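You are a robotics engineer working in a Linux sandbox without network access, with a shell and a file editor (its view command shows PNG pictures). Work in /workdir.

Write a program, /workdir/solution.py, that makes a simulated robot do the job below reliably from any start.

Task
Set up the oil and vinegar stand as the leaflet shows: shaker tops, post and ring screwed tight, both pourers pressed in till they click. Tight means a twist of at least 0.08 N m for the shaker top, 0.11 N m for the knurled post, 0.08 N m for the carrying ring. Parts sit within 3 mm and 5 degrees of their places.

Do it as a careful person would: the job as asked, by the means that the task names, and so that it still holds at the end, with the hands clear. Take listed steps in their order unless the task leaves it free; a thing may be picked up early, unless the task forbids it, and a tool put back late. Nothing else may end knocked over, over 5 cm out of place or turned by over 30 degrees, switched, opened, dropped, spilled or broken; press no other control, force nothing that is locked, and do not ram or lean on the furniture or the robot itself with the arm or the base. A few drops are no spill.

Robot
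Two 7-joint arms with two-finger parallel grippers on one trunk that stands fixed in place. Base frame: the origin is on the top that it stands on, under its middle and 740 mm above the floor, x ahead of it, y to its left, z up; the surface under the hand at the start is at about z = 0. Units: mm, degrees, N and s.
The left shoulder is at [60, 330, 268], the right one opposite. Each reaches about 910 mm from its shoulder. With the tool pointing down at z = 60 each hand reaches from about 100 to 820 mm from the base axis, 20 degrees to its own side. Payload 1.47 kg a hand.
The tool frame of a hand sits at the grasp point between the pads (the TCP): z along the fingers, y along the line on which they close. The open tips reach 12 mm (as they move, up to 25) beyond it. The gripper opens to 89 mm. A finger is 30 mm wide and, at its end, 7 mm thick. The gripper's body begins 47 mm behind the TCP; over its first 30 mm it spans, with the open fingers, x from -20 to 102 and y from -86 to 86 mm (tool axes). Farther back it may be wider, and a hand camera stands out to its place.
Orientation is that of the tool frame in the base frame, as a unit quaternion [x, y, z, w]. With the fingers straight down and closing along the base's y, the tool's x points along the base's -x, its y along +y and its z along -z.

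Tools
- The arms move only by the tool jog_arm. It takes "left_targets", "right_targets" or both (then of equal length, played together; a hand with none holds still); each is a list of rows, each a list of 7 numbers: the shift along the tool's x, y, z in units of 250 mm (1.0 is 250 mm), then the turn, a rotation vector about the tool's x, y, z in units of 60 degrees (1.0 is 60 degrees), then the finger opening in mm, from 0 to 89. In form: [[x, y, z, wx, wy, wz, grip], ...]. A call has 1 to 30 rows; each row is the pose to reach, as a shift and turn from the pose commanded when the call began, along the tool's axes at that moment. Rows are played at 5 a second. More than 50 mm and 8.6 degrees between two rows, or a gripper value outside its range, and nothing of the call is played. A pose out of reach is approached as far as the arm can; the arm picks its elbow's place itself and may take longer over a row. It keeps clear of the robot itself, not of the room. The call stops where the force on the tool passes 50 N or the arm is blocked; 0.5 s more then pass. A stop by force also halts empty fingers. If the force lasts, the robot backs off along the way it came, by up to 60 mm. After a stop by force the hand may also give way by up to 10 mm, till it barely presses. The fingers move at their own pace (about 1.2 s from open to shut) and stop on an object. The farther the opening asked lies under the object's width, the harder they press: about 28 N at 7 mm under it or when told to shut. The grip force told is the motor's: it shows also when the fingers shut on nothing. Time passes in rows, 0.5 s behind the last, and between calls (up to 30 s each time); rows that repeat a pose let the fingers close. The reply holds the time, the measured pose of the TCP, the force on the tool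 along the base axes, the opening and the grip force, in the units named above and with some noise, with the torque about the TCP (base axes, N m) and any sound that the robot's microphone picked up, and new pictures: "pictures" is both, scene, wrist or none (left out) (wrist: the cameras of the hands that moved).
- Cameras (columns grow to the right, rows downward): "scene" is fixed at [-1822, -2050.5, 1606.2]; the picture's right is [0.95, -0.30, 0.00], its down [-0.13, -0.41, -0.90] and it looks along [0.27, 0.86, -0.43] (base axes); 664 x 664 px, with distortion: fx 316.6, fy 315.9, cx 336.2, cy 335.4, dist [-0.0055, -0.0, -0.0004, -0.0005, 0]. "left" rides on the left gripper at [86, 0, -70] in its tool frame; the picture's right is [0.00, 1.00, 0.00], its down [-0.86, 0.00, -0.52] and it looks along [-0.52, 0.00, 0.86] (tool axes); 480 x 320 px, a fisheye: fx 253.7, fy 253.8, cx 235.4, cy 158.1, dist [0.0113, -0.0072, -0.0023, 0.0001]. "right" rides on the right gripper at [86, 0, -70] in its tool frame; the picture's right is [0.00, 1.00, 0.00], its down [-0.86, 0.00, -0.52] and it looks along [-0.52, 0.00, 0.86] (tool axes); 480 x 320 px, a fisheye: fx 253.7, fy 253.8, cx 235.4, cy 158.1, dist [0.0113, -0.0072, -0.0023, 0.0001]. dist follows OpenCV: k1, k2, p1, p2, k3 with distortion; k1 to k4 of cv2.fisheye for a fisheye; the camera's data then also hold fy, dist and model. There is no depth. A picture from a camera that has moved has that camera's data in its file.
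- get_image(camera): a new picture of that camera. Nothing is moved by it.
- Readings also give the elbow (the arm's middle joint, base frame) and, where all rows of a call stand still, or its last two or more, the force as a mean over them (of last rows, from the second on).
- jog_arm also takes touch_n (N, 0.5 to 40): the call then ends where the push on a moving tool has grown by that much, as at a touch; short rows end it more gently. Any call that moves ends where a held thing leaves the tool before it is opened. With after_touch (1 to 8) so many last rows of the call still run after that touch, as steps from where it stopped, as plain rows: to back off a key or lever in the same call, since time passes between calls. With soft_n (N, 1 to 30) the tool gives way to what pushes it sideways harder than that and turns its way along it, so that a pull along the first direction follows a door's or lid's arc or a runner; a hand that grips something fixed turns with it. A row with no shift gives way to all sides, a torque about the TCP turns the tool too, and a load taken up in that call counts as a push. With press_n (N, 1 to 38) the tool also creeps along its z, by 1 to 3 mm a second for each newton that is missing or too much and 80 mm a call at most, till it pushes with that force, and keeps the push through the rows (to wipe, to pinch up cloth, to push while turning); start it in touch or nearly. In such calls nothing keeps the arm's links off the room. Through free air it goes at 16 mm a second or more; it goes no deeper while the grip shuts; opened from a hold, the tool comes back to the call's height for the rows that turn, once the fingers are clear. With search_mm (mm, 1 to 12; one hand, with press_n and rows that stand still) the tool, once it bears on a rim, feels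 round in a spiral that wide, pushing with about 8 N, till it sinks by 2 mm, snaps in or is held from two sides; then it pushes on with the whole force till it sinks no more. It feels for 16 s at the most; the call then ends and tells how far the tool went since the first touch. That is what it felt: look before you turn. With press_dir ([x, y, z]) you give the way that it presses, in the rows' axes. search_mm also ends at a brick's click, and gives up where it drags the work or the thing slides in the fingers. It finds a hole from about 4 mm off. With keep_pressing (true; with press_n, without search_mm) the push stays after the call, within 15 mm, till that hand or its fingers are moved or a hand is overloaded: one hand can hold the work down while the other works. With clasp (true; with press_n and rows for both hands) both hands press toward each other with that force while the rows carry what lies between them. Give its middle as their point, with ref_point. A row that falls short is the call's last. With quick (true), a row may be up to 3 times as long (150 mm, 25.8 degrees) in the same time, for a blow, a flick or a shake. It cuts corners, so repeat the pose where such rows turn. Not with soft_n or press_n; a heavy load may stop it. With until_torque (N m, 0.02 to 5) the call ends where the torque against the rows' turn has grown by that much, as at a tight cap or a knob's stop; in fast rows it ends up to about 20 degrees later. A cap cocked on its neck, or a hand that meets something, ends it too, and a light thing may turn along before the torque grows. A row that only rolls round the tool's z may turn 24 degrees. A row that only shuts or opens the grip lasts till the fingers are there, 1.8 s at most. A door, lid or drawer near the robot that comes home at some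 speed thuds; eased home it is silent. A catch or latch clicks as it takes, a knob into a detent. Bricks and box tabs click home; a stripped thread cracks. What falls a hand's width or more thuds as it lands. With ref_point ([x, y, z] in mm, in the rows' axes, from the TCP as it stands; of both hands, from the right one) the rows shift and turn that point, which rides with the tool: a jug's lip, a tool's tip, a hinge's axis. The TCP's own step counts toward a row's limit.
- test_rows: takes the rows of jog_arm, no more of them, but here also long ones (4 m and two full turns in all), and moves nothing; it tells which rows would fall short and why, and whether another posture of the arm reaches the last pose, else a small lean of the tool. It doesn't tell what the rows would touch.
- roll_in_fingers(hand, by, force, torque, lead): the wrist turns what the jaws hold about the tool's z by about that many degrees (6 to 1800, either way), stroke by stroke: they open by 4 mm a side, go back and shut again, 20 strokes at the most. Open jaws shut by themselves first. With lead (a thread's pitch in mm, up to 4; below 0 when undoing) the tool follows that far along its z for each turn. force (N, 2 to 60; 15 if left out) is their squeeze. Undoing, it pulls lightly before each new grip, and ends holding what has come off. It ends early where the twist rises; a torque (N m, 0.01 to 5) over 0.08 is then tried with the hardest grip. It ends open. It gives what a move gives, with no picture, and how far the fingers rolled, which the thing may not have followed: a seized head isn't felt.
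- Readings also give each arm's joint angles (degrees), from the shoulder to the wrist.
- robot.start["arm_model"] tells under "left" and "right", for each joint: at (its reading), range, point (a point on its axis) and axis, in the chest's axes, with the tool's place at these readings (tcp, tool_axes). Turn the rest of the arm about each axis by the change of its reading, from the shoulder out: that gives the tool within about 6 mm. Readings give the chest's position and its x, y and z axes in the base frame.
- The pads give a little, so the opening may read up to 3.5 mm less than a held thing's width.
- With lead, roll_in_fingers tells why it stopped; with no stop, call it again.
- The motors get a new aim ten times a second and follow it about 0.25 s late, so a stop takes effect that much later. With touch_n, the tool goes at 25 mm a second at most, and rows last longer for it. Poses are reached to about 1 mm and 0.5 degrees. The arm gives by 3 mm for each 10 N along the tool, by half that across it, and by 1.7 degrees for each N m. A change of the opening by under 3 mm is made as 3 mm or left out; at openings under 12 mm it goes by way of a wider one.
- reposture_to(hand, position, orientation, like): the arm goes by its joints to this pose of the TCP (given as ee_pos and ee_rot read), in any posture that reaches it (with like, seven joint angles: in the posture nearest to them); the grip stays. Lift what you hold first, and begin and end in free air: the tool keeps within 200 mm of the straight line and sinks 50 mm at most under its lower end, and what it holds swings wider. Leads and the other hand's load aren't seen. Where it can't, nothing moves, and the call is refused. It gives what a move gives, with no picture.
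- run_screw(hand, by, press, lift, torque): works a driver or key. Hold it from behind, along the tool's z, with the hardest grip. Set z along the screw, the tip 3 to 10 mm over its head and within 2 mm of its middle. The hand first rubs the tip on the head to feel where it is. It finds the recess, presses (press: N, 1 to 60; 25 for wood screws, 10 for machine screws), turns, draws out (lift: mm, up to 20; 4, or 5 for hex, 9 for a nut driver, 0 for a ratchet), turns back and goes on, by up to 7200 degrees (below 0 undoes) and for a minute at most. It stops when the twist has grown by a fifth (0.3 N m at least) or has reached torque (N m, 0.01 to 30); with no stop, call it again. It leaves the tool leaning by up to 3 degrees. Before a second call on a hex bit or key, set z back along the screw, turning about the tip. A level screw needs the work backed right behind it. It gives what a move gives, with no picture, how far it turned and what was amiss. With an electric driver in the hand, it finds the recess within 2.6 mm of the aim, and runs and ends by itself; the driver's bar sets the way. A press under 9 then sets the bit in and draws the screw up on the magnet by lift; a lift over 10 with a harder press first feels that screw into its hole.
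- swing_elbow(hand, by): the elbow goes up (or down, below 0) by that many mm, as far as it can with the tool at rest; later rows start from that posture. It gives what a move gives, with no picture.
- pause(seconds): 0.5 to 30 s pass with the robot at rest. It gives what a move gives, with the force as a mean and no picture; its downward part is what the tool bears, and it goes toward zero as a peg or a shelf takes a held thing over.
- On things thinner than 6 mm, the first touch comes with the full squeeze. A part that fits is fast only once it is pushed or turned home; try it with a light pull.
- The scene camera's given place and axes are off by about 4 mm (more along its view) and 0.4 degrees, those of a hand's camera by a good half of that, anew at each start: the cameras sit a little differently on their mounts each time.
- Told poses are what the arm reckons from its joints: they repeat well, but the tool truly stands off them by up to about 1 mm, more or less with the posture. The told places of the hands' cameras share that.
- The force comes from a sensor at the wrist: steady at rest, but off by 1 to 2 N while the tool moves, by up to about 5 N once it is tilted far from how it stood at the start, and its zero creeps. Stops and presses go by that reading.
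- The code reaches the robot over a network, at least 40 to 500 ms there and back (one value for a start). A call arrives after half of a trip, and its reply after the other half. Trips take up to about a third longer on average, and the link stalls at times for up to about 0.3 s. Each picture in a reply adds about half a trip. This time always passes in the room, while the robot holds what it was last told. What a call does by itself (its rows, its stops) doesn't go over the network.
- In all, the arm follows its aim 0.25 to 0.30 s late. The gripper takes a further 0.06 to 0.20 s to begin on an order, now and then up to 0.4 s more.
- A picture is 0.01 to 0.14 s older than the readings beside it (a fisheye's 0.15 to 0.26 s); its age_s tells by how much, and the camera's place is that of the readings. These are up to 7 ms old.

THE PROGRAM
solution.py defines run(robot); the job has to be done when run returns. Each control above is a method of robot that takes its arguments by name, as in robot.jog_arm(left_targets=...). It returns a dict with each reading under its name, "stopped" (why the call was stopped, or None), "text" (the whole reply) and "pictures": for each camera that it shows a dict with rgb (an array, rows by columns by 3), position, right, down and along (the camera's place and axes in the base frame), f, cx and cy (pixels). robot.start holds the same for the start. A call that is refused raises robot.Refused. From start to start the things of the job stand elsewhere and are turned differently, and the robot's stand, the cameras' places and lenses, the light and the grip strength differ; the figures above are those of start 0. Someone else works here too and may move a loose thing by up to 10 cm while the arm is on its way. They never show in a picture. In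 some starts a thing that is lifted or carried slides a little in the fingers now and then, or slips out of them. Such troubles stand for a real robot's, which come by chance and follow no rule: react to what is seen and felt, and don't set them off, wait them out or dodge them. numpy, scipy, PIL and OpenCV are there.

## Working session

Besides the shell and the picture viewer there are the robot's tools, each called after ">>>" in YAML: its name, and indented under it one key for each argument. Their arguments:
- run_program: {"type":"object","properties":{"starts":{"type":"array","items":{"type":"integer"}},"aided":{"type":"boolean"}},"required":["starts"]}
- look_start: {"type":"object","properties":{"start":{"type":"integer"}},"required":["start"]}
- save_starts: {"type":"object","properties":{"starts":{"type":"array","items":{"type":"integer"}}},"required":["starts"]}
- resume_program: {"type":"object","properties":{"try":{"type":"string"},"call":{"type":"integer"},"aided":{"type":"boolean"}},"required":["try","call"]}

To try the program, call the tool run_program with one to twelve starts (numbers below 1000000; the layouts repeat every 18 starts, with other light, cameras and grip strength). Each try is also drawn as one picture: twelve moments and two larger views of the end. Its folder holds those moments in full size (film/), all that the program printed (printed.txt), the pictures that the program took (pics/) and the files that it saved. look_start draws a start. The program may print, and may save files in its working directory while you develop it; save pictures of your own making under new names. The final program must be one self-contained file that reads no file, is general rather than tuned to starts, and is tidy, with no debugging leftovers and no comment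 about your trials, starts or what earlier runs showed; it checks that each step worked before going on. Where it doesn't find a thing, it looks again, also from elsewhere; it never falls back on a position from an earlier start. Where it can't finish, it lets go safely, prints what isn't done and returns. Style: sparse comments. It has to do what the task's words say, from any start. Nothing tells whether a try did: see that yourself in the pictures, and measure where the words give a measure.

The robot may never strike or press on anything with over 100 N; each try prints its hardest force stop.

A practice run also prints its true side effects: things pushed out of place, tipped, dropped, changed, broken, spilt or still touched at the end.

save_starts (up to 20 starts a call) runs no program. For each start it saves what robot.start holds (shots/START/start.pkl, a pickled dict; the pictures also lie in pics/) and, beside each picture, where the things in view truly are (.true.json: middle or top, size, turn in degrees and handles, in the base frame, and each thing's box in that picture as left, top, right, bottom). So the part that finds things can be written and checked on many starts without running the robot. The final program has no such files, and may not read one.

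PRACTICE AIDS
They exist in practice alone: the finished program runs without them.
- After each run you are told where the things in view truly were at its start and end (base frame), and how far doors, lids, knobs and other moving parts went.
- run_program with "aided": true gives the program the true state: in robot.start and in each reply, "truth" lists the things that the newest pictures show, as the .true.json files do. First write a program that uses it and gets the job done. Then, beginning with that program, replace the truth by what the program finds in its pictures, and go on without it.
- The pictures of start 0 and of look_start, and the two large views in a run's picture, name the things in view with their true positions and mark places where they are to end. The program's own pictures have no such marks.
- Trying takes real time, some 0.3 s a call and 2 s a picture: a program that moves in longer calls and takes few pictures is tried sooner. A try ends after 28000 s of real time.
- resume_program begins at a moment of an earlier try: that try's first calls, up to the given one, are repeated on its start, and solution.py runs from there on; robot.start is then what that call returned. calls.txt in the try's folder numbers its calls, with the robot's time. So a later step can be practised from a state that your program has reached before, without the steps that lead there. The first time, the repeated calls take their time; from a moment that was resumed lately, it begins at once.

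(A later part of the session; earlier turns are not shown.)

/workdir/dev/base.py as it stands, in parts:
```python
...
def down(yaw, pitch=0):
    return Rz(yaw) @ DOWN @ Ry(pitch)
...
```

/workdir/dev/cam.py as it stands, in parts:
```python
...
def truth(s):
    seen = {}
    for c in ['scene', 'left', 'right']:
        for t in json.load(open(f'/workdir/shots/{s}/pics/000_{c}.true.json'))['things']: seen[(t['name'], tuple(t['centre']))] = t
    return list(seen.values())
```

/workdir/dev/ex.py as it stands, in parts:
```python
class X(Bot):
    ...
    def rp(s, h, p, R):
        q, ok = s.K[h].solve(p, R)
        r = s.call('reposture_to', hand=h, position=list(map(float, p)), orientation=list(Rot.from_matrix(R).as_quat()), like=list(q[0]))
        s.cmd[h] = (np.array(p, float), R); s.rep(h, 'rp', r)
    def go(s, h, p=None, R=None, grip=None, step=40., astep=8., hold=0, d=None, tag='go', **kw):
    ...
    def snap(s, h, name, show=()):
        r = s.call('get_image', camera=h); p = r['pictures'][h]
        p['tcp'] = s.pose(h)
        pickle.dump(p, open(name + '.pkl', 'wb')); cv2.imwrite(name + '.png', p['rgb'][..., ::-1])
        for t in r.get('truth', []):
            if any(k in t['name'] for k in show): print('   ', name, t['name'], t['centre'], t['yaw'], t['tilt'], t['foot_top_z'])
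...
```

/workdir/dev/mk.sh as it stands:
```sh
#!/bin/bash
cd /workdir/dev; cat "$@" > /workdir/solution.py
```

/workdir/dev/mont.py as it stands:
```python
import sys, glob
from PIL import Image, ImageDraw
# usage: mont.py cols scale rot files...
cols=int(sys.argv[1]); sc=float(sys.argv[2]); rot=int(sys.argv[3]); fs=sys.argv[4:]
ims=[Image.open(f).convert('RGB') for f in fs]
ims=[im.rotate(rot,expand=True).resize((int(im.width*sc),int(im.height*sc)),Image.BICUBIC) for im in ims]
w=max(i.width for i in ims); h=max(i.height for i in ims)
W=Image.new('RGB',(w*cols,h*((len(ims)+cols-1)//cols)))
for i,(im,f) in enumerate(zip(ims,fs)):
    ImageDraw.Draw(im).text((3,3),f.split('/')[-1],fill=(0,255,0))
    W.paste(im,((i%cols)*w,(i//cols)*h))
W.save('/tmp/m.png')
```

>>> resume_program:
  try: "runs/011_start3"
  call: 162
  aided: true

```text
start 3: the program ran to its end; ended at 424 s after 15 calls; force stops 0; side effects: ladoxydo oil pourer is still touched; picture: runs/013_start3/film.png
truly, at the start (base frame, mm): salt shaker middle [440.0, -34.0, 29.0], turned 135.0 degrees; pepper shaker middle [413.0, 78.0, 29.0], turned 157.0 degrees; oil bottle middle [339.0, 270.0, 58.0], turned 158.0 degrees; vinegar bottle middle [395.0, 381.0, 58.0], turned -55.0 degrees; shaker top middle [126.0, -165.0, 9.0], turned -25.0 degrees; shaker top middle [212.0, -271.0, 9.0], turned -120.0 degrees; knurled post middle [358.0, -142.0, 75.0], turned -94.0 degrees; carrying ring middle [172.0, -12.0, 7.0], turned 73.0 degrees; pourer middle [542.0, -191.0, 11.0], turned -102.0 degrees; pourer middle [210.0, -130.0, 11.0], turned 128.0 degrees; fittings block middle [353.0, -202.0, 10.0], turned -94.0 degrees; marble plinth middle [305.0, 50.0, 20.0], turned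 -90.0 degrees; leaflet middle [636.0, 133.0, 133.0], turned -92.0 degrees
truly, at the end (base frame, mm): salt shaker middle [269.0, 95.0, 49.0], turned -178.0 degrees; pepper shaker middle [269.0, 4.0, 49.0], turned 180.0 degrees; oil bottle middle [438.0, 283.0, 22.0], turned 89.0 degrees; vinegar bottle middle [336.0, -8.0, 78.0], turned -146.0 degrees; shaker top middle [269.0, 95.0, 77.0], turned 158.0 degrees; shaker top middle [212.0, -271.0, 9.0], turned -120.0 degrees; knurled post middle [317.0, 50.0, 90.0], turned -94.0 degrees; carrying ring middle [317.0, 50.0, 179.0], turned 90.0 degrees; pourer middle [335.0, -8.0, 152.0], turned -156.0 degrees; pourer middle [210.0, -130.0, 11.0], turned 128.0 degrees; marble plinth middle [305.0, 50.0, 20.0], turned -90.0 degrees; fittings block middle [353.0, -202.0, 10.0], turned -94.0 degrees; leaflet middle [636.0, 133.0, 133.0], turned -92.0 degrees
6 0.1 F [-0.3, 0.4, 0.1] T [-0.06, -0.04, -0.01]   q [ 25  -4  24  84   2 100 -40] t 397.6
    l1 oil bottle [438.0, 283.0, 22.0] 89.0 91 [-10.0, 53.0]
    l1 vinegar bottle [336.0, -8.0, 78.0] -146.0 0 [20.0, 136.0]
    l1 marble plinth [305.0, 50.0, 20.0] -90.0 0 [0.0, 40.0]
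4 rp [300.5, 330.0, 450.1] z [-0. -0. -1.] yaw -179.8 w 39.6 0.0 F [0.1, 0.3, 0.1] T [-0.04, 0.02, 0.01]   q [ -1 -39   1 113   0 106   0] t 400.1
5 rp [541.7, -190.7, 377.0] z [ 0. -0. -1.] yaw -102.0 w 40.5 0.1 F [-0.1, -0.2, -0.7] T [0.03, 0.01, 0.01]   q [ 11   6   6  86  -1  88 -61] t 402.6
6 go [542.2, -189.9, 76.6] z [ 0. -0. -1.] yaw -102.1 w 45.2 0.1 F [-0.5, 0.4, -0.2] T [-0.05, -0.06, 0.0]   q [ 15  18   1 121  -1  41 -61] t 406.0
    a0 oil bottle [438.0, 283.0, 22.0] 89.0 91 [-10.0, 53.0]
    a0 vinegar bottle [336.0, -8.0, 78.0] -146.0 0 [20.0, 136.0]
    a0 pourer [542.0, -191.0, 11.0] -102.0 90 [0.0, 22.0]
    a0 pourer [210.0, -130.0, 11.0] 128.0 90 [0.0, 22.0]
8 go [542.5, -189.6, 27.3] z [ 0. -0. -1.] yaw -102.1 w 45.2 0.1 F [-0.3, 0.2, -0.2] T [-0.03, -0.03, 0.01]   q [ 15  24   1 121  -1  34 -61] t 407.8
9 go [542.5, -189.5, 27.3] z [ 0. -0. -1.] yaw -102.1 w 21.6 27.6 F [-0.4, 0.3, -0.1] T [-0.03, -0.03, 0.01]   q [ 15  24   1 121  -1  34 -61] t 409.2
10 go [541.3, -190.4, 306.8] z [ 0. -0. -1.] yaw -102.1 w 21.6 27.0 F [0.1, 0.3, -1.1] T [-0.04, 0.03, -0.01]   q [ 14   4   2  99   0  77 -62] t 411.2
11 rp [319.5, -13.3, 328.3] z [ 0.94  0.34 -0.01] yaw -160.2 w 21.6 27.8 F [-0.1, 0.1, -0.5] T [0.01, -0.04, -0.02]   q [  74  -36    2  164 -112   63  134] t 415.9
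12 go [320.0, -13.7, 176.6] z [ 0.94  0.34 -0.  ] yaw -160.3 w 21.6 27.4 F [-0.2, 0.0, -0.6] T [0.03, -0.04, 0.0]   q [  74    0    8  164 -118   82  166] t 417.7
    b0 oil bottle [438.0, 283.0, 22.0] 89.0 91 [-10.0, 53.0]
    b0 vinegar bottle [336.0, -8.0, 78.0] -146.0 0 [20.0, 136.0]
    b0 pourer [334.0, -9.0, 175.0] -156.0 0 [144.0, 206.0]
    b0 pourer [210.0, -130.0, 11.0] 128.0 90 [0.0, 22.0]
14 go [320.8, -13.0, 153.6] z [0.94 0.33 0.  ] yaw -160.5 w 21.6 27.7 F [0.2, 0.1, 0.5] T [0.02, -0.05, -0.02] stopped in row 25 (right hand): the force on the tool changed by as much as was asked; the commanded pose now   q [  74    7    8  163 -118   86  171] t 423.7
    c0 oil bottle [438.0, 283.0, 22.0] 89.0 91 [-10.0, 53.0]
    c0 vinegar bottle [336.0, -8.0, 78.0] -146.0 0 [20.0, 136.0]
    c0 pourer [335.0, -8.0, 152.0] -156.0 0 [121.0, 183.0]
    c0 pourer [210.0, -130.0, 11.0] 128.0 90 [0.0, 22.0]
```

```bash
cd /workdir; head -12 runs/013_start3/printed.txt | cut -c1-250; tail -40 runs/011_start3/calls.txt | tr '\n' ';'; echo; tail -55 runs/013_start3/calls.txt | tr '\n' ';'; head -42 runs/011_start3/printed.txt | tail -22 | cut -c1-250
```

```text
    l0 oil bottle [438.0, 283.0, 22.0] 89.0 91 [-10.0, 53.0]
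    l0 vinegar bottle [336.0, -8.0, 78.0] -146.0 0 [20.0, 136.0]
    l0 marble plinth [305.0, 50.0, 20.0] -90.0 0 [0.0, 40.0]
2 go [335.2, -7.1, 449.5] z [ 0.  0. -1.] yaw 90.2 w 39.6 0.1 F [-0.3, 0.4, 0.1] T [-0.06, -0.04, -0.01]   q [ 25  -4  24  84   2 100 -40] t 397.6
    l1 oil bottle [438.0, 283.0, 22.0] 89.0 91 [-10.0, 53.0]
    l1 vinegar bottle [336.0, -8.0, 78.0] -146.0 0 [20.0, 136.0]
    l1 marble plinth [305.0, 50.0, 20.0] -90.0 0 [0.0, 40.0]
4 rp [300.5, 330.0, 450.1] z [-0. -0. -1.] yaw -179.8 w 39.6 0.0 F [0.1, 0.3, 0.1] T [-0.04, 0.02, 0.01]   q [ -1 -39   1 113   0 106   0] t 400.1
5 rp [541.7, -190.7, 377.0] z [ 0. -0. -1.] yaw -102.0 w 40.5 0.1 F [-0.1, -0.2, -0.7] T [0.03, 0.01, 0.01]   q [ 11   6   6  86  -1  88 -61] t 402.6
6 go [542.2, -189.9, 76.6] z [ 0. -0. -1.] yaw -102.1 w 45.2 0.1 F [-0.5, 0.4, -0.2] T [-0.05, -0.06, 0.0]   q [ 15  18   1 121  -1  41 -61] t 406.0
    a0 oil bottle [438.0, 283.0, 22.0] 89.0 91 [-10.0, 53.0]
    a0 vinegar bottle [336.0, -8.0, 78.0] -146.0 0 [20.0, 136.0]
123 335.7 s jog_arm;124 340.5 s jog_arm;125 342.8 s jog_arm;126 345.2 s jog_arm;127 346.8 s jog_arm;128 348.5 s jog_arm;129 348.6 s get_image;130 350.0 s jog_arm;131 351.1 s jog_arm;132 353.1 s reposture_to;133 354.1 s reposture_to;134 355.7 s jog_arm;135 355.7 s get_image;136 357.3 s jog_arm;137 358.7 s jog_arm;138 360.1 s jog_arm;139 360.1 s get_image;140 361.9 s jog_arm;141 364.9 s jog_arm;142 366.9 s jog_arm;143 366.9 s get_image;144 370.9 s jog_arm;145 370.9 s get_image;146 372.1 s jog_arm;147 373.6 s jog_arm;148 376.8 s reposture_to;149 378.3 s jog_arm;150 378.4 s get_image;151 380.0 s jog_arm;152 381.8 s jog_arm;153 383.1 s jog_arm;154 383.2 s get_image;155 385.0 s jog_arm;156 388.1 s jog_arm;157 390.1 s jog_arm;158 390.1 s get_image;159 394.1 s jog_arm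;160 394.1 s get_image;161 395.3 s jog_arm;162 396.7 s jog_arm;
123 335.7 s jog_arm;124 340.5 s jog_arm;125 342.8 s jog_arm;126 345.2 s jog_arm;127 346.8 s jog_arm;128 348.5 s jog_arm;129 348.6 s get_image;130 350.0 s jog_arm;131 351.1 s jog_arm;132 353.1 s reposture_to;133 354.1 s reposture_to;134 355.7 s jog_arm;135 355.7 s get_image;136 357.3 s jog_arm;137 358.7 s jog_arm;138 360.1 s jog_arm;139 360.1 s get_image;140 361.9 s jog_arm;141 364.9 s jog_arm;142 366.9 s jog_arm;143 366.9 s get_image;144 370.9 s jog_arm;145 370.9 s get_image;146 372.1 s jog_arm;147 373.6 s jog_arm;148 376.8 s reposture_to;149 378.3 s jog_arm;150 378.4 s get_image;151 380.0 s jog_arm;152 381.8 s jog_arm;153 383.1 s jog_arm;154 383.2 s get_image;155 385.0 s jog_arm;156 388.1 s jog_arm;157 390.1 s jog_arm;158 390.1 s get_image;159 394.1 s jog_arm;160 394.1 s get_image;161 395.3 s jog_arm;162 396.0 s jog_arm;163 396.1 s get_image;164 397.6 s jog_arm;165 397.7 s get_image;166 400.1 s reposture_to;167 402.6 s reposture_to;168 406.0 s jog_arm;169 406.0 s get_image;170 407.8 s jog_arm;171 409.2 s jog_arm;172 411.2 s jog_arm;173 415.9 s reposture_to;174 417.7 s jog_arm;175 417.8 s get_image;176 423.7 s jog_arm;177 423.7 s get_image;20 go [317.0, 49.2, 214.0] z [-0. -0. -1.] yaw 129.9 w 55.6 0.0 F [-0.1, -0.1, -0.3] T [0.01, 0.0, -0.02]   q [ 57  -1  -1 121   0  61 106] t 322.3
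21 go [316.8, 49.4, 214.4] z [ 0. -0. -1.] yaw -49.8 w 55.6 0.1 F [-0.1, -0.1, -0.3] T [0.01, 0.0, -0.01]   q [ 54  -1   2 121   0  61 -74] t 324.6
22 go [317.2, 49.5, 214.0] z [ 0.01 -0.   -1.  ] yaw -49.9 w 6.9 28.2 F [1.2, 0.9, -0.2] T [0.05, 0.02, -0.01]   q [ 54  -1   2 121   0  61 -74] t 326.2
23 go [317.0, 49.8, 213.4] z [-0.  0. -1.] yaw 130.2 w 6.9 28.2 F [0.6, 3.6, -0.3] T [0.07, 0.02, 0.01]   q [ 49  -1   6 121   0  60 105] t 330.2
24 go [316.8, 49.2, 214.7] z [ 0. -0. -1.] yaw 130.2 w 56.4 0.0 F [0.0, 0.1, -0.5] T [-0.02, 0.02, 0.01]   q [ 49  -1   7 121   0  60 106] t 331.8
25 go [316.9, 49.3, 214.4] z [ 0.  0. -1.] yaw -50.1 w 56.4 0.1 F [-0.2, 0.2, -0.3] T [-0.02, -0.01, 0.0]   q [ 48  -1   8 121   0  60 -74] t 334.1
26 go [317.2, 49.4, 214.3] z [ 0.  0. -1.] yaw -50.1 w 6.9 28.1 F [0.9, 1.0, -0.2] T [0.03, -0.05, 0.0]   q [ 48  -1   8 121   0  60 -74] t 335.7
27 go [317.0, 49.8, 213.8] z [-0.  0. -1.] yaw 130.2 w 6.9 27.7 F [0.7, 0.9, -0.3] T [0.06, -0.02, 0.02]   q [ 44  -1  12 121   0  60 105] t 340.5
28 go [316.7, 49.9, 214.3] z [-0.01 -0.   -1.  ] yaw 130.3 w 56.0 0.1 F [-0.1, -0.2, -0.4] T [0.03, -0.01, -0.01]   q [ 44  -1  12 120   0  61 105] t 342.8
29 go [316.9, 49.2, 214.7] z [ 0. -0. -1.] yaw -49.8 w 56.0 0.1 F [0.2, 0.0, -0.3] T [0.01, 0.02, 0.01]   q [ 43  -1  13 121   0  61 -74] t 345.2
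30 go [317.1, 49.4, 214.6] z [ 0. -0. -1.] yaw -49.9 w 6.9 28.3 F [0.7, 0.7, -0.4] T [0.04, -0.04, -0.02]   q [ 43  -1  13 121   0  60 -74] t 346.8
31 go [317.1, 49.2, 214.4] z [ 0. -0. -1.] yaw -90.5 w 7.1 27.2 F [0.0, -0.9, -0.1] T [-0.03, 0.02, 0.23] stopped in row 4 (right hand): the torque grew by the amount asked; the commanded pose is now the measured one  q [ 42  -1  14 121   0  61 -34] 
    b knurled post [317.0, 50.0, 90.0] -94.0 0 [20.0, 160.0]
    b carrying ring [317.0, 50.0, 179.0] 90.0 0 [150.0, 207.0]
33 go [317.1, 49.2, 214.4] z [ 0. -0. -1.] yaw -91.0 w 40.5 0.1 F [-0.1, 0.0, -0.4] T [0.0, 0.0, 0.0]   q [ 42  -1  14 121   0  61 -33] t 350.0
34 go [316.7, 49.5, 314.0] z [ 0. -0. -1.] yaw -91.0 w 40.5 0.0 F [0.0, 0.1, -1.1] T [-0.02, 0.01, -0.01]   q [ 42  -4  14 107   1  77 -34] t 351.1
35 rp [299.6, -400.2, 330.0] z [ 0. -0. -1.] yaw 179.7 w 40.5 0.1 F [0.0, -0.1, -0.3] T [0.02, 0.02, 0.01]   q [-16 -45   0 137   0  88 -16] t 353.1
=====
36 rp [338.9, 270.1, 279.7] z [-0.  0. -1.] yaw 180.0 w 88.8 0.1 F [0.2, 0.3, 0.6] T [-0.04, 0.02, 0.0]   q [ 12 -38   0 142   0  77  12] t 354.1
37 go [338.2, 269.9, 169.7] z [-0. -0. -1.] yaw -180.0 w 50.0 0.0 F [0.0, 0.2, 0.7] T [-0.03, -0.01, 0.01]   q [ 11 -34   1 157   0  57  12] t 355.7
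    c270 oil bottle [339.0, 270.0, 58.0] 158.0 0 [0.0, 116.0]
    c270 vinegar bottle [395.0, 381.0, 58.0] -55.0 0 [0.0, 116.0]
```

View /workdir/runs/013_start3/film.png

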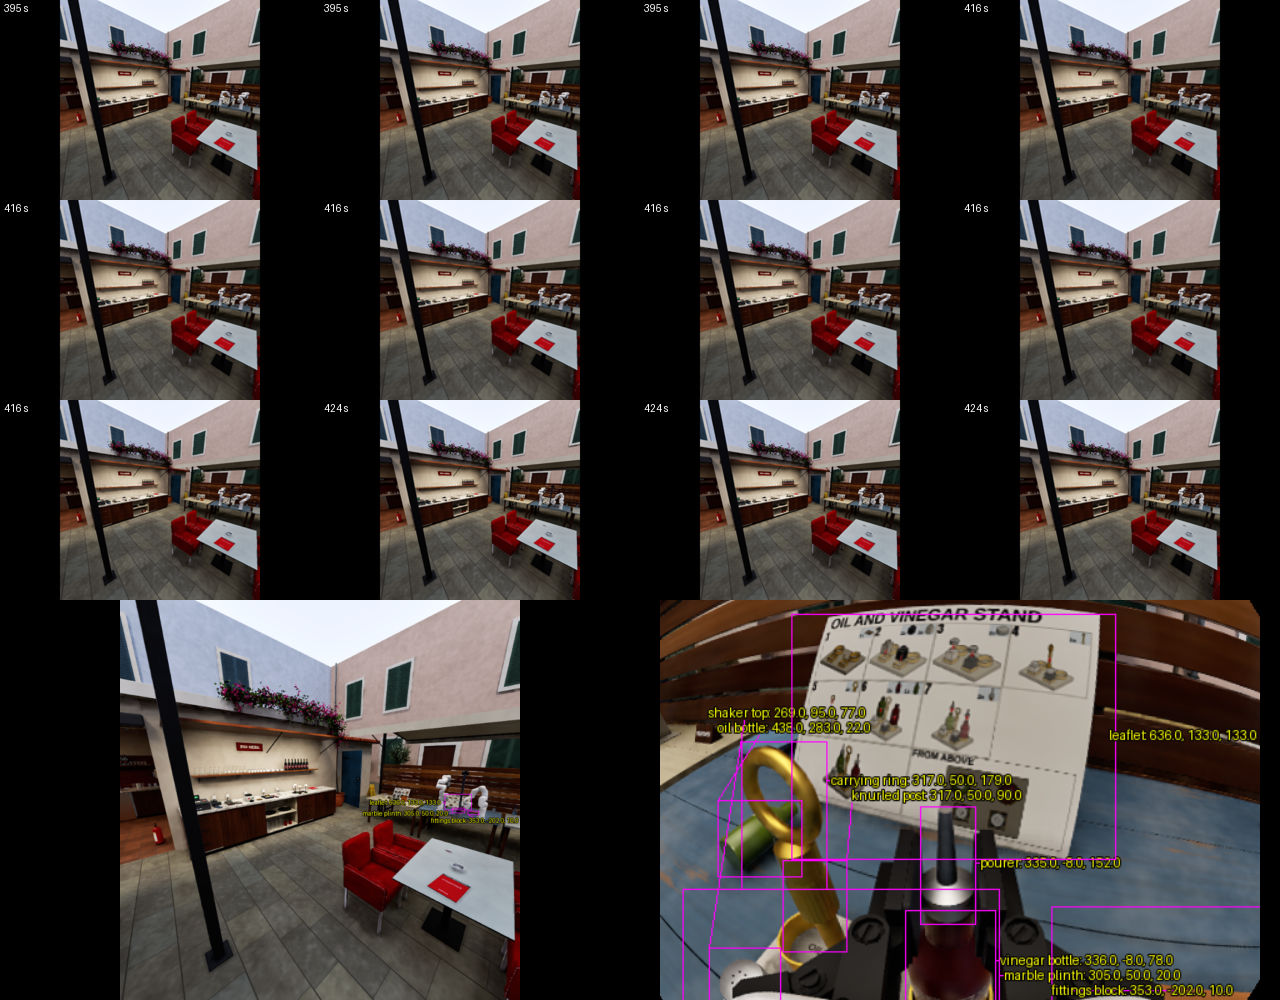

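```bash
cd /workdir; cat > dev/e1.py <<'EOF'
def run(robot):
    b = X(robot)
    h = 'right'; b.grip[h] = 10.
    tx, ty = 335.5, -8
    b.go(h, grip=35); b.snap(h, 'a', ['pourer'])
    b.go(h, d=[0, 0, 160])
    b.rp(h, [tx, ty, 300], down(90))
    b.go(h, [tx, ty, 225], grip=13, hold=2); b.snap(h, 'd', ['pourer'])
    b.go(h, [tx, ty, 190], hold=2); b.snap(h, 'd2', ['pourer'])
    b.go(h, [tx, ty, 160], step=1, touch_n=3)
    for i in range(9): b.go(h, d=[0, 0, -1.5], hold=2)
    b.snap(h, 'e', ['pourer'])
    b.go(h, d=[0, 0, 100]); b.snap(h, 'f', ['pourer'])
EOF
dev/mk.sh base.py kin.py ex.py e1.py
```

```text
(no output)
```

>>> resume_program:
  try: "runs/013_start3"
  call: 176
  aided: true

```text
start 3: the program ran to its end; ended at 449 s after 21 calls; force stops 0; side effects: none; picture: runs/014_start3/film.png
truly, at the start (base frame, mm): salt shaker middle [440.0, -34.0, 29.0], turned 135.0 degrees; pepper shaker middle [413.0, 78.0, 29.0], turned 157.0 degrees; oil bottle middle [339.0, 270.0, 58.0], turned 158.0 degrees; vinegar bottle middle [395.0, 381.0, 58.0], turned -55.0 degrees; shaker top middle [126.0, -165.0, 9.0], turned -25.0 degrees; shaker top middle [212.0, -271.0, 9.0], turned -120.0 degrees; knurled post middle [358.0, -142.0, 75.0], turned -94.0 degrees; carrying ring middle [172.0, -12.0, 7.0], turned 73.0 degrees; pourer middle [542.0, -191.0, 11.0], turned -102.0 degrees; pourer middle [210.0, -130.0, 11.0], turned 128.0 degrees; fittings block middle [353.0, -202.0, 10.0], turned -94.0 degrees; marble plinth middle [305.0, 50.0, 20.0], turned -90.0 degrees; leaflet middle [636.0, 133.0, 133.0], turned -92.0 degrees
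truly, at the end (base frame, mm): salt shaker middle [269.0, 95.0, 49.0], turned -178.0 degrees; pepper shaker middle [269.0, 4.0, 49.0], turned -180.0 degrees; oil bottle middle [438.0, 283.0, 22.0], turned 89.0 degrees; vinegar bottle middle [329.0, -38.0, 81.0], turned -148.0 degrees; shaker top middle [269.0, 95.0, 77.0], turned 158.0 degrees; shaker top middle [212.0, -271.0, 9.0], turned -120.0 degrees; knurled post middle [317.0, 50.0, 90.0], turned -94.0 degrees; carrying ring middle [317.0, 50.0, 179.0], turned 90.0 degrees; pourer middle [321.0, -86.0, 135.0], turned -162.0 degrees; pourer middle [210.0, -130.0, 11.0], turned 128.0 degrees; marble plinth middle [305.0, 50.0, 20.0], turned -90.0 degrees; fittings block middle [353.0, -202.0, 10.0], turned -94.0 degrees; leaflet middle [636.0, 133.0, 133.0], turned -92.0 degrees
  -8  -2 126   0  62 140] t 430.7
    d pourer [335.0, -8.0, 152.0] -160.0 0 [121.0, 183.0]
    d pourer [210.0, -130.0, 11.0] 128.0 90 [0.0, 22.0]
7 go [335.7, -8.5, 190.2] z [ 0. -0. -1.] yaw 90.0 w 13.2 0.0 F [-0.1, 0.3, -0.2] T [-0.04, 0.02, 0.0]   q [ 51  -6  -1 130   0  56 140] t 431.9
    d2 pourer [335.0, -8.0, 152.0] -160.0 0 [121.0, 183.0]
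    d2 pourer [210.0, -130.0, 11.0] 128.0 90 [0.0, 22.0]
9 go [336.2, -7.5, 175.1] z [ 0. -0. -1.] yaw 90.0 w 13.2 0.1 F [-0.2, -0.1, 0.2] T [0.0, 0.02, 0.0] stopped in row 19 (right hand): the force on the tool changed by as much as was asked; the commanded pose now   q [ 50  -5  -1 132   0  53 140] t 436.4
10 go [335.7, -7.8, 174.7] z [ 0.  0. -1.] yaw 90.0 w 13.2 0.2 F [-0.2, 0.1, 1.9] T [-0.03, 0.0, -0.01]   q [ 50  -5  -1 132   0  53 140] t 437.6
11 go [336.0, -7.7, 174.5] z [ 0.  0. -1.] yaw 90.0 w 13.6 0.5 F [-0.6, -0.6, 5.2] T [-0.04, 0.03, 0.0]   q [ 50  -5  -1 132   0  53 140] t 438.8
12 go [336.0, -7.7, 174.4] z [ 0.  0. -1.] yaw 90.0 w 13.6 0.0 F [-0.7, -0.6, 7.0] T [-0.03, 0.01, 0.0]   q [ 50  -5  -1 132   0  53 140] t 439.9
13 go [336.1, -7.6, 174.4] z [ 0.  0. -1.] yaw 90.0 w 13.6 0.5 F [-1.1, -1.0, 8.9] T [-0.06, 0.05, -0.01]   q [ 50  -5  -1 132   0  53 140] t 441.1
14 go [336.6, -6.8, 174.5] z [ 0.  0. -1.] yaw 90.0 w 14.0 0.2 F [-2.0, -1.8, 12.3] T [-0.04, 0.08, 0.0]   q [ 50  -5  -1 132   0  53 140] t 442.3
15 go [336.9, -6.0, 174.4] z [ 0.  0. -1.] yaw 90.0 w 14.0 1.5 F [-2.4, -2.1, 14.1] T [-0.08, 0.12, 0.0]   q [ 50  -5  -1 132   0  53 140] t 443.5
16 go [337.3, -5.7, 174.3] z [ 0.    0.01 -1.  ] yaw 90.1 w 14.0 1.4 F [-3.4, -2.3, 17.3] T [-0.08, 0.17, -0.01]   q [ 50  -5  -1 132   0  53 139] t 444.6
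17 go [337.0, -5.5, 174.2] z [ 0.    0.01 -1.  ] yaw 90.0 w 14.0 1.2 F [-2.9, -2.8, 18.7] T [-0.07, 0.15, 0.0]   q [ 50  -5  -1 132   0  53 140] t 445.8
18 go [336.7, -5.9, 170.9] z [-0.    0.01 -1.  ] yaw 90.1 w 26.0 4.4 F [-3.4, -1.8, 15.5] T [-0.06, 0.08, 0.0]  {'heard': 'snap'} q [ 50  -4  -1 132   0  52 139] t 447.6
    e pourer [338.0, -6.0, 151.0] -162.0 1 [120.0, 183.0]
    e pourer [210.0, -130.0, 11.0] 128.0 90 [0.0, 22.0]
20 go [335.7, -8.4, 228.3] z [ 0.  0. -1.] yaw 90.2 w 11.2 0.0 F [-0.3, 0.0, 0.0] T [0.01, -0.01, -0.02] stopped in row 3 (right hand): the held thing left the tool; the commanded pose is now the measured one  q [ 50  -9   0 126   0  62 139] t 448.5
    f pourer [328.0, -48.0, 158.0] -159.0 20 [123.0, 192.0]
    f pourer [210.0, -130.0, 11.0] 128.0 90 [0.0, 22.0]
```

```bash
cd /workdir; python dev/mont.py 2 2 180 runs/013_start3/a0.png runs/013_start3/b0.png runs/014_start3/d2.png runs/014_start3/e.png; cat > dev/e1.py <<'EOF'
def run(robot):
    b = X(robot)
    h = 'right'; b.grip[h] = 10.
    for i in range(12):
        r = b.go(h, d=[0, 0, -1.], hold=2)
        if r.get('heard'): print(r['text'])
    b.snap(h, 'e', ['pourer'])
    b.go(h, d=[0, 0, 5], hold=2)
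    b.go(h, grip=40)
    b.go(h, d=[0, 0, 100]); b.snap(h, 'f', ['pourer'])
EOF
dev/mk.sh base.py kin.py ex.py e1.py
```

```text
(no output)
```

>>> resume_program:
  try: "runs/013_start3"
  call: 176
  aided: true

```text
start 3: the program ran to its end; ended at 442 s after 17 calls; force stops 0; side effects: none; picture: runs/015_start3/film.png
truly, at the start (base frame, mm): salt shaker middle [440.0, -34.0, 29.0], turned 135.0 degrees; pepper shaker middle [413.0, 78.0, 29.0], turned 157.0 degrees; oil bottle middle [339.0, 270.0, 58.0], turned 158.0 degrees; vinegar bottle middle [395.0, 381.0, 58.0], turned -55.0 degrees; shaker top middle [126.0, -165.0, 9.0], turned -25.0 degrees; shaker top middle [212.0, -271.0, 9.0], turned -120.0 degrees; knurled post middle [358.0, -142.0, 75.0], turned -94.0 degrees; carrying ring middle [172.0, -12.0, 7.0], turned 73.0 degrees; pourer middle [542.0, -191.0, 11.0], turned -102.0 degrees; pourer middle [210.0, -130.0, 11.0], turned 128.0 degrees; fittings block middle [353.0, -202.0, 10.0], turned -94.0 degrees; marble plinth middle [305.0, 50.0, 20.0], turned -90.0 degrees; leaflet middle [636.0, 133.0, 133.0], turned -92.0 degrees
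truly, at the end (base frame, mm): salt shaker middle [269.0, 95.0, 49.0], turned -178.0 degrees; pepper shaker middle [269.0, 4.0, 49.0], turned -180.0 degrees; oil bottle middle [438.0, 283.0, 22.0], turned 89.0 degrees; vinegar bottle middle [335.0, -8.0, 78.0], turned -146.0 degrees; shaker top middle [269.0, 95.0, 77.0], turned 158.0 degrees; knurled post middle [317.0, 50.0, 90.0], turned -94.0 degrees; carrying ring middle [317.0, 50.0, 179.0], turned 90.0 degrees; pourer middle [335.0, -8.0, 151.0], turned -160.0 degrees; marble plinth middle [305.0, 50.0, 20.0], turned -90.0 degrees; fittings block middle [353.0, -202.0, 10.0], turned -94.0 degrees; leaflet middle [636.0, 133.0, 133.0], turned -92.0 degrees
04]   q [  74    8    8  162 -118   87  171] t 430.7
7 go [320.6, -12.2, 153.1] z [0.94 0.33 0.01] yaw -160.5 w 21.6 27.7 F [-1.9, -3.4, 16.1] T [0.0, -0.25, -0.07]   q [  74    8    8  162 -118   87  171] t 431.9
8 go [320.6, -12.1, 153.1] z [0.94 0.33 0.01] yaw -160.5 w 21.6 27.6 F [-1.9, -3.3, 16.0] T [0.0, -0.26, -0.07]   q [  74    8    8  162 -118   87  171] t 433.2
9 go [320.8, -11.5, 152.9] z [0.94 0.33 0.01] yaw -160.6 w 22.0 27.6 F [-2.0, -3.9, 20.9] T [0.02, -0.32, -0.09]   q [  74    9    8  162 -118   88  172] t 434.4
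10 go [320.9, -11.6, 152.8] z [0.94 0.34 0.02] yaw -160.4 w 22.0 27.9 F [-2.5, -3.4, 20.9] T [0.06, -0.33, -0.06]   q [  74    9    8  162 -118   88  172] t 435.6
11 go [320.7, -11.9, 151.5] z [0.94 0.33 0.02] yaw -160.5 w 22.0 27.8 F [-1.7, -4.0, 20.4] T [0.02, -0.41, -0.09]  {'heard': 'snap'} q [  74    9    8  162 -118   88  172] t 436.8
clock: 436.8
left_ee_pos: [300.2, 330.2, 450.2]
left_ee_rot: [1.0, 0.002, -0.001, 0.0]
left_wrist_force: [0.1, 0.4, 0.3]
left_mean force: [0.05, 0.34, 0.23]
left_wrist_torque: [-0.06, 0.01, 0.0]
left_width: 39.6
left_finger_force: 0.1
left_joint angles: [-1.1, -39.0, 0.6, 113.1, 0.4, 105.9, -0.4]
left_elbow: [-83.0, 326.9, 528.8]
right_ee_pos: [320.7, -11.9, 151.5]
right_ee_rot: [0.691, 0.117, 0.703, -0.122]
right_wrist_force: [-1.7, -4.0, 20.4]
right_mean force: [-1.79, -3.92, 20.48]
right_wrist_torque: [0.02, -0.41, -0.09]
right_width: 22.0
right_finger_force: 27.8
right_joint angles: [74.0, 9.3, 8.2, 162.1, -117.5, 88.3, 172.0]
right_elbow: [80.0, -233.1, 549.1]
right joints allow a turn about the tool's z of: [0.0, -350.0]
chest position: [-0.1, -0.2, 268.2]
chest axes: [[1.0, 0.0, 0.0002], [0.0, 1.0, 0.0], [-0.0002, 0.0, 1.0]]
heard: snap
12 go [320.7, -11.9, 151.3] z [0.94 0.33 0.02] yaw -160.6 w 22.0 27.9 F [-1.9, -4.4, 22.6] T [0.02, -0.43, -0.1]   q [  74   10    8  162 -117   88  172] t 437.9
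    e pourer [336.0, -7.0, 151.0] -160.0 1 [120.0, 182.0]
14 go [320.7, -12.3, 151.4] z [0.94 0.33 0.01] yaw -160.5 w 22.0 27.9 F [-0.9, -1.6, 11.2] T [0.06, -0.27, -0.07]   q [  74    9    8  162 -118   87  172] t 439.2
15 go [320.6, -12.4, 151.4] z [0.94 0.34 0.01] yaw -160.4 w 40.5 0.0 F [-0.4, 0.2, -0.3] T [0.03, -0.04, -0.05]   q [  74    9    8  162 -118   88  172] t 440.8
16 go [320.1, -14.1, 246.5] z [ 0.94  0.34 -0.01] yaw -160.4 w 40.5 0.1 F [-0.4, -0.1, -0.1] T [0.0, 0.0, -0.01]   q [  71  -19    7  166 -116   71  152] t 442.0
    f pourer [335.0, -8.0, 151.0] -160.0 0 [120.0, 182.0]
```

View /tmp/m.png

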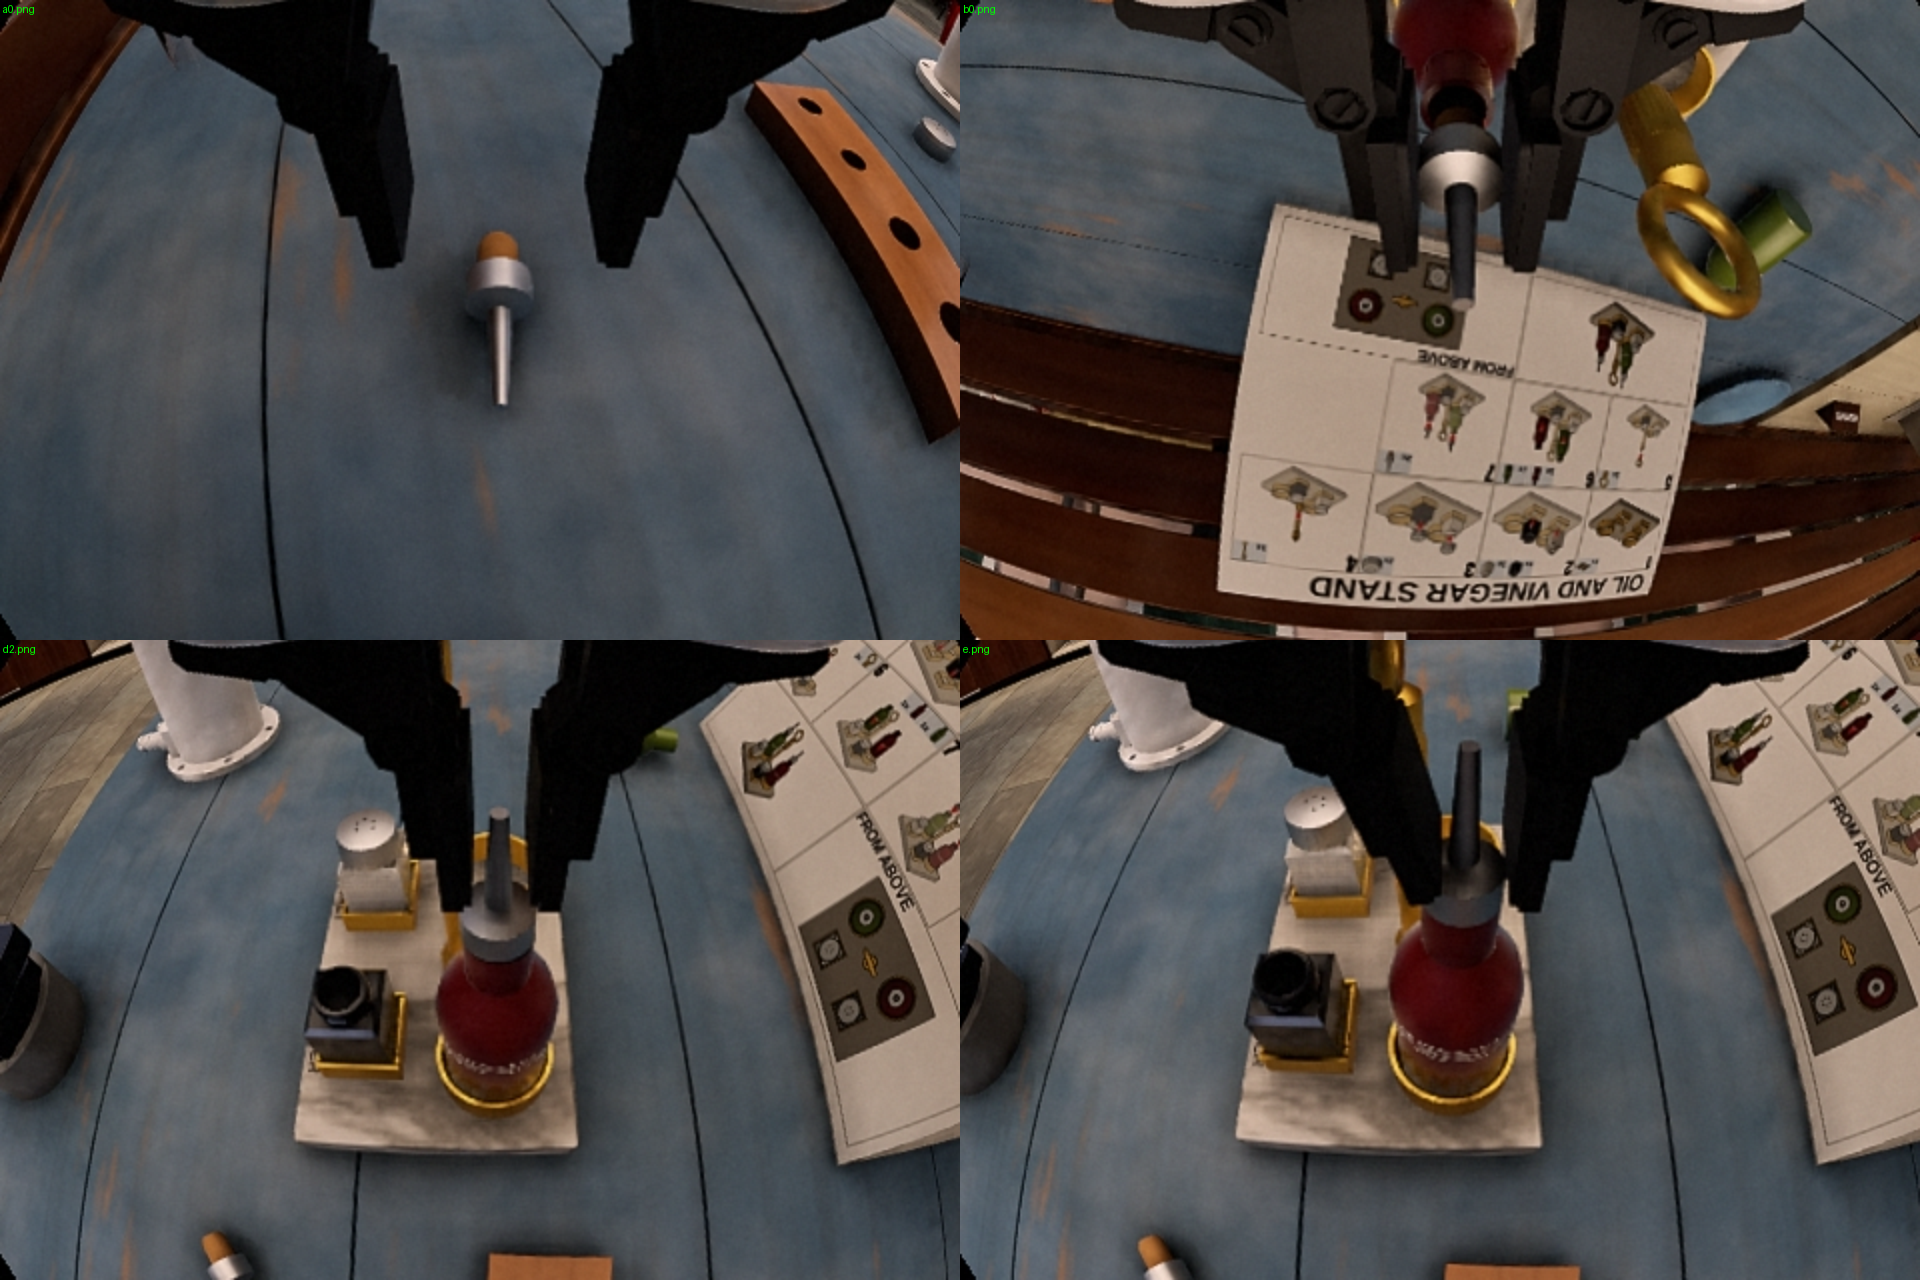

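```bash
cd /workdir; cat > /tmp/lay.py <<'EOF'
import sys; sys.path.insert(0,'/workdir/dev')
from cam import *
from PIL import Image, ImageDraw
W=Image.new('RGB',(6*330,3*400),'white')
col={'salt':'gray','pepper':'black','oil':'green','vinegar':'red','top':'blue','post':'orange','ring':'gold','pourer':'purple','block':'brown','plinth':'cyan','leaflet':'magenta'}
for s in range(18):
    im=Image.new('RGB',(330,400),'white'); d=ImageDraw.Draw(im)
    f=lambda x,y:(165-y*0.18,250-x*0.18)
    d.rectangle([0,0,329,399],outline='gray')
    for y in (330,-330):
        u,v=f(60,y); d.ellipse([u-11,v-11,u+11,v+11],outline='black')
    u,v=f(0,0); d.ellipse([u-5,v-5,u+5,v+5],outline='black')
    T=truth(s)
    for t in T:
        c=[v for k,v in col.items() if k in t['name']]; c=c[-1] if c else 'lightgray'
        if 'shaker top' in t['name']: c='blue'
        x,y=t['centre'][:2]; a=np.radians(t['yaw']); sx,sy=t['size'][:2]
        R=np.array([[np.cos(a),-np.sin(a)],[np.sin(a),np.cos(a)]])
        d.polygon([f(*(R@[i*sx/2,j*sy/2]+[x,y])) for i,j in((1,1),(1,-1),(-1,-1),(-1,1))],outline=c,fill=c if max(sx,sy)<100 else None)
        if 'plinth' in t['name']:
            d.polygon([f(*(R@[i,j]+[x,y])) for i,j in((650,500),(650,-400),(-650,-400),(-650,500))],outline='lightblue')
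    st=pickle.load(open(f'/workdir/shots/{s}/start.pkl','rb'))
    for h,y in(('left',330),('right',-330)):
        e=st[h+'_elbow']; p=st[h+'_ee_pos']; d.line([f(60,y),f(*e[:2]),f(*p[:2])],fill='gray')
    d.text((5,5),'%d zl %d zr %d n=%d'%(s,st['left_ee_pos'][2],st['right_ee_pos'][2],len(T)),fill='black')
    W.paste(im,((s%6)*330,(s//6)*400))
W.save('/tmp/m.png')
for t in truth(3): print(t)
st=pickle.load(open('/workdir/shots/3/start.pkl','rb')); print(st['arm_model']['left'])
EOF
python /tmp/lay.py
```

```text
{'name': 'salt shaker', 'centre': [440.0, -34.0, 29.0], 'size': [34.0, 34.0, 57.0], 'yaw': 135.0, 'tilt': 0, 'foot_top_z': [0.0, 57.0], 'box': [334, 85, 372, 124]}
{'name': 'pepper shaker', 'centre': [413.0, 78.0, 29.0], 'size': [34.0, 34.0, 57.0], 'yaw': 157.0, 'tilt': 0, 'foot_top_z': [0.0, 57.0], 'box': [391, 77, 429, 113]}
{'name': 'oil bottle', 'centre': [339.0, 270.0, 58.0], 'size': [46.0, 46.0, 116.0], 'yaw': 158.0, 'tilt': 0, 'foot_top_z': [0.0, 116.0], 'box': [463, 53, 518, 99]}
{'name': 'vinegar bottle', 'centre': [395.0, 381.0, 58.0], 'size': [46.0, 46.0, 116.0], 'yaw': -55.0, 'tilt': 0, 'foot_top_z': [0.0, 116.0], 'box': [485, 87, 521, 125]}
{'name': 'shaker top', 'centre': [126.0, -165.0, 9.0], 'size': [33.0, 33.0, 17.0], 'yaw': -25.0, 'tilt': 0, 'foot_top_z': [0.0, 17.0], 'box': [260, -112, 289, -89]}
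{'name': 'shaker top', 'centre': [212.0, -271.0, 9.0], 'size': [33.0, 33.0, 17.0], 'yaw': -120.0, 'tilt': 0, 'foot_top_z': [0.0, 17.0], 'box': [184, -63, 212, -39]}
{'name': 'knurled post', 'centre': [358.0, -142.0, 75.0], 'size': [20.0, 20.0, 140.0], 'yaw': -94.0, 'tilt': 0, 'foot_top_z': [5.0, 145.0], 'box': [283, 39, 324, 71]}
{'name': 'carrying ring', 'centre': [172.0, -12.0, 7.0], 'size': [43.0, 18.0, 57.0], 'yaw': 73.0, 'tilt': 98, 'foot_top_z': [-6.0, 20.0], 'box': [348, -81, 400, -33]}
{'name': 'pourer', 'centre': [542.0, -191.0, 11.0], 'size': [22.0, 22.0, 62.0], 'yaw': -102.0, 'tilt': 90, 'foot_top_z': [0.0, 22.0], 'box': [234, 148, 270, 162]}
{'name': 'pourer', 'centre': [210.0, -130.0, 11.0], 'size': [22.0, 22.0, 62.0], 'yaw': 128.0, 'tilt': 90, 'foot_top_z': [0.0, 22.0], 'box': [278, -68, 326, -34]}
{'name': 'fittings block', 'centre': [353.0, -202.0, 10.0], 'size': [200.0, 56.0, 20.0], 'yaw': -94.0, 'tilt': 0, 'foot_top_z': [0.0, 20.0], 'box': [173, 20, 324, 70]}
{'name': 'marble plinth', 'centre': [305.0, 50.0, 20.0], 'size': [200.0, 140.0, 40.0], 'yaw': -90.0, 'tilt': 0, 'foot_top_z': [0.0, 40.0], 'box': [329, -32, 470, 87]}
{'name': 'leaflet', 'centre': [636.0, 133.0, 133.0], 'size': [420.0, 193.0, 265.0], 'yaw': -92.0, 'tilt': 0, 'foot_top_z': [0.0, 265.0], 'box': [289, 149, 510, 338]}
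{'at': [44.71, -17.98, -8.15, 121.34, -2.57, 76.5, -142.47], 'range': [[-175.0, 175.0], [-116.0, 118.0], [-175.0, 175.0], [-3.0, 181.0], [-175.0, 175.0], [-95.0, 178.0], [-175.0, 175.0]], 'point': [[60.0, 330.0, 0.0], [60.0, 330.0, 0.0], [-4.3, 393.6, 278.7], [36.1, 364.1, 294.8], [316.5, 152.8, 290.0], [316.5, 152.8, 290.0], [376.7, 106.5, 192.9]], 'axis': [[0.0, 0.0, -1.0], [0.7036, 0.7106, 0.0], [0.2193, -0.2172, -0.9512], [0.6007, 0.7983, -0.0437], [-0.7707, 0.5928, 0.2338], [0.6097, 0.7927, -0.0001], [0.0003, -0.0001, 1.0]], 'slides': [False, False, False, False, False, False, False], 'tcp': [376.7, 106.5, 43.1], 'tool_axes': [[-1.0, 0.0007, 0.0003], [0.0007, 1.0, 0.0001], [-0.0003, 0.0001, -1.0]]}
```

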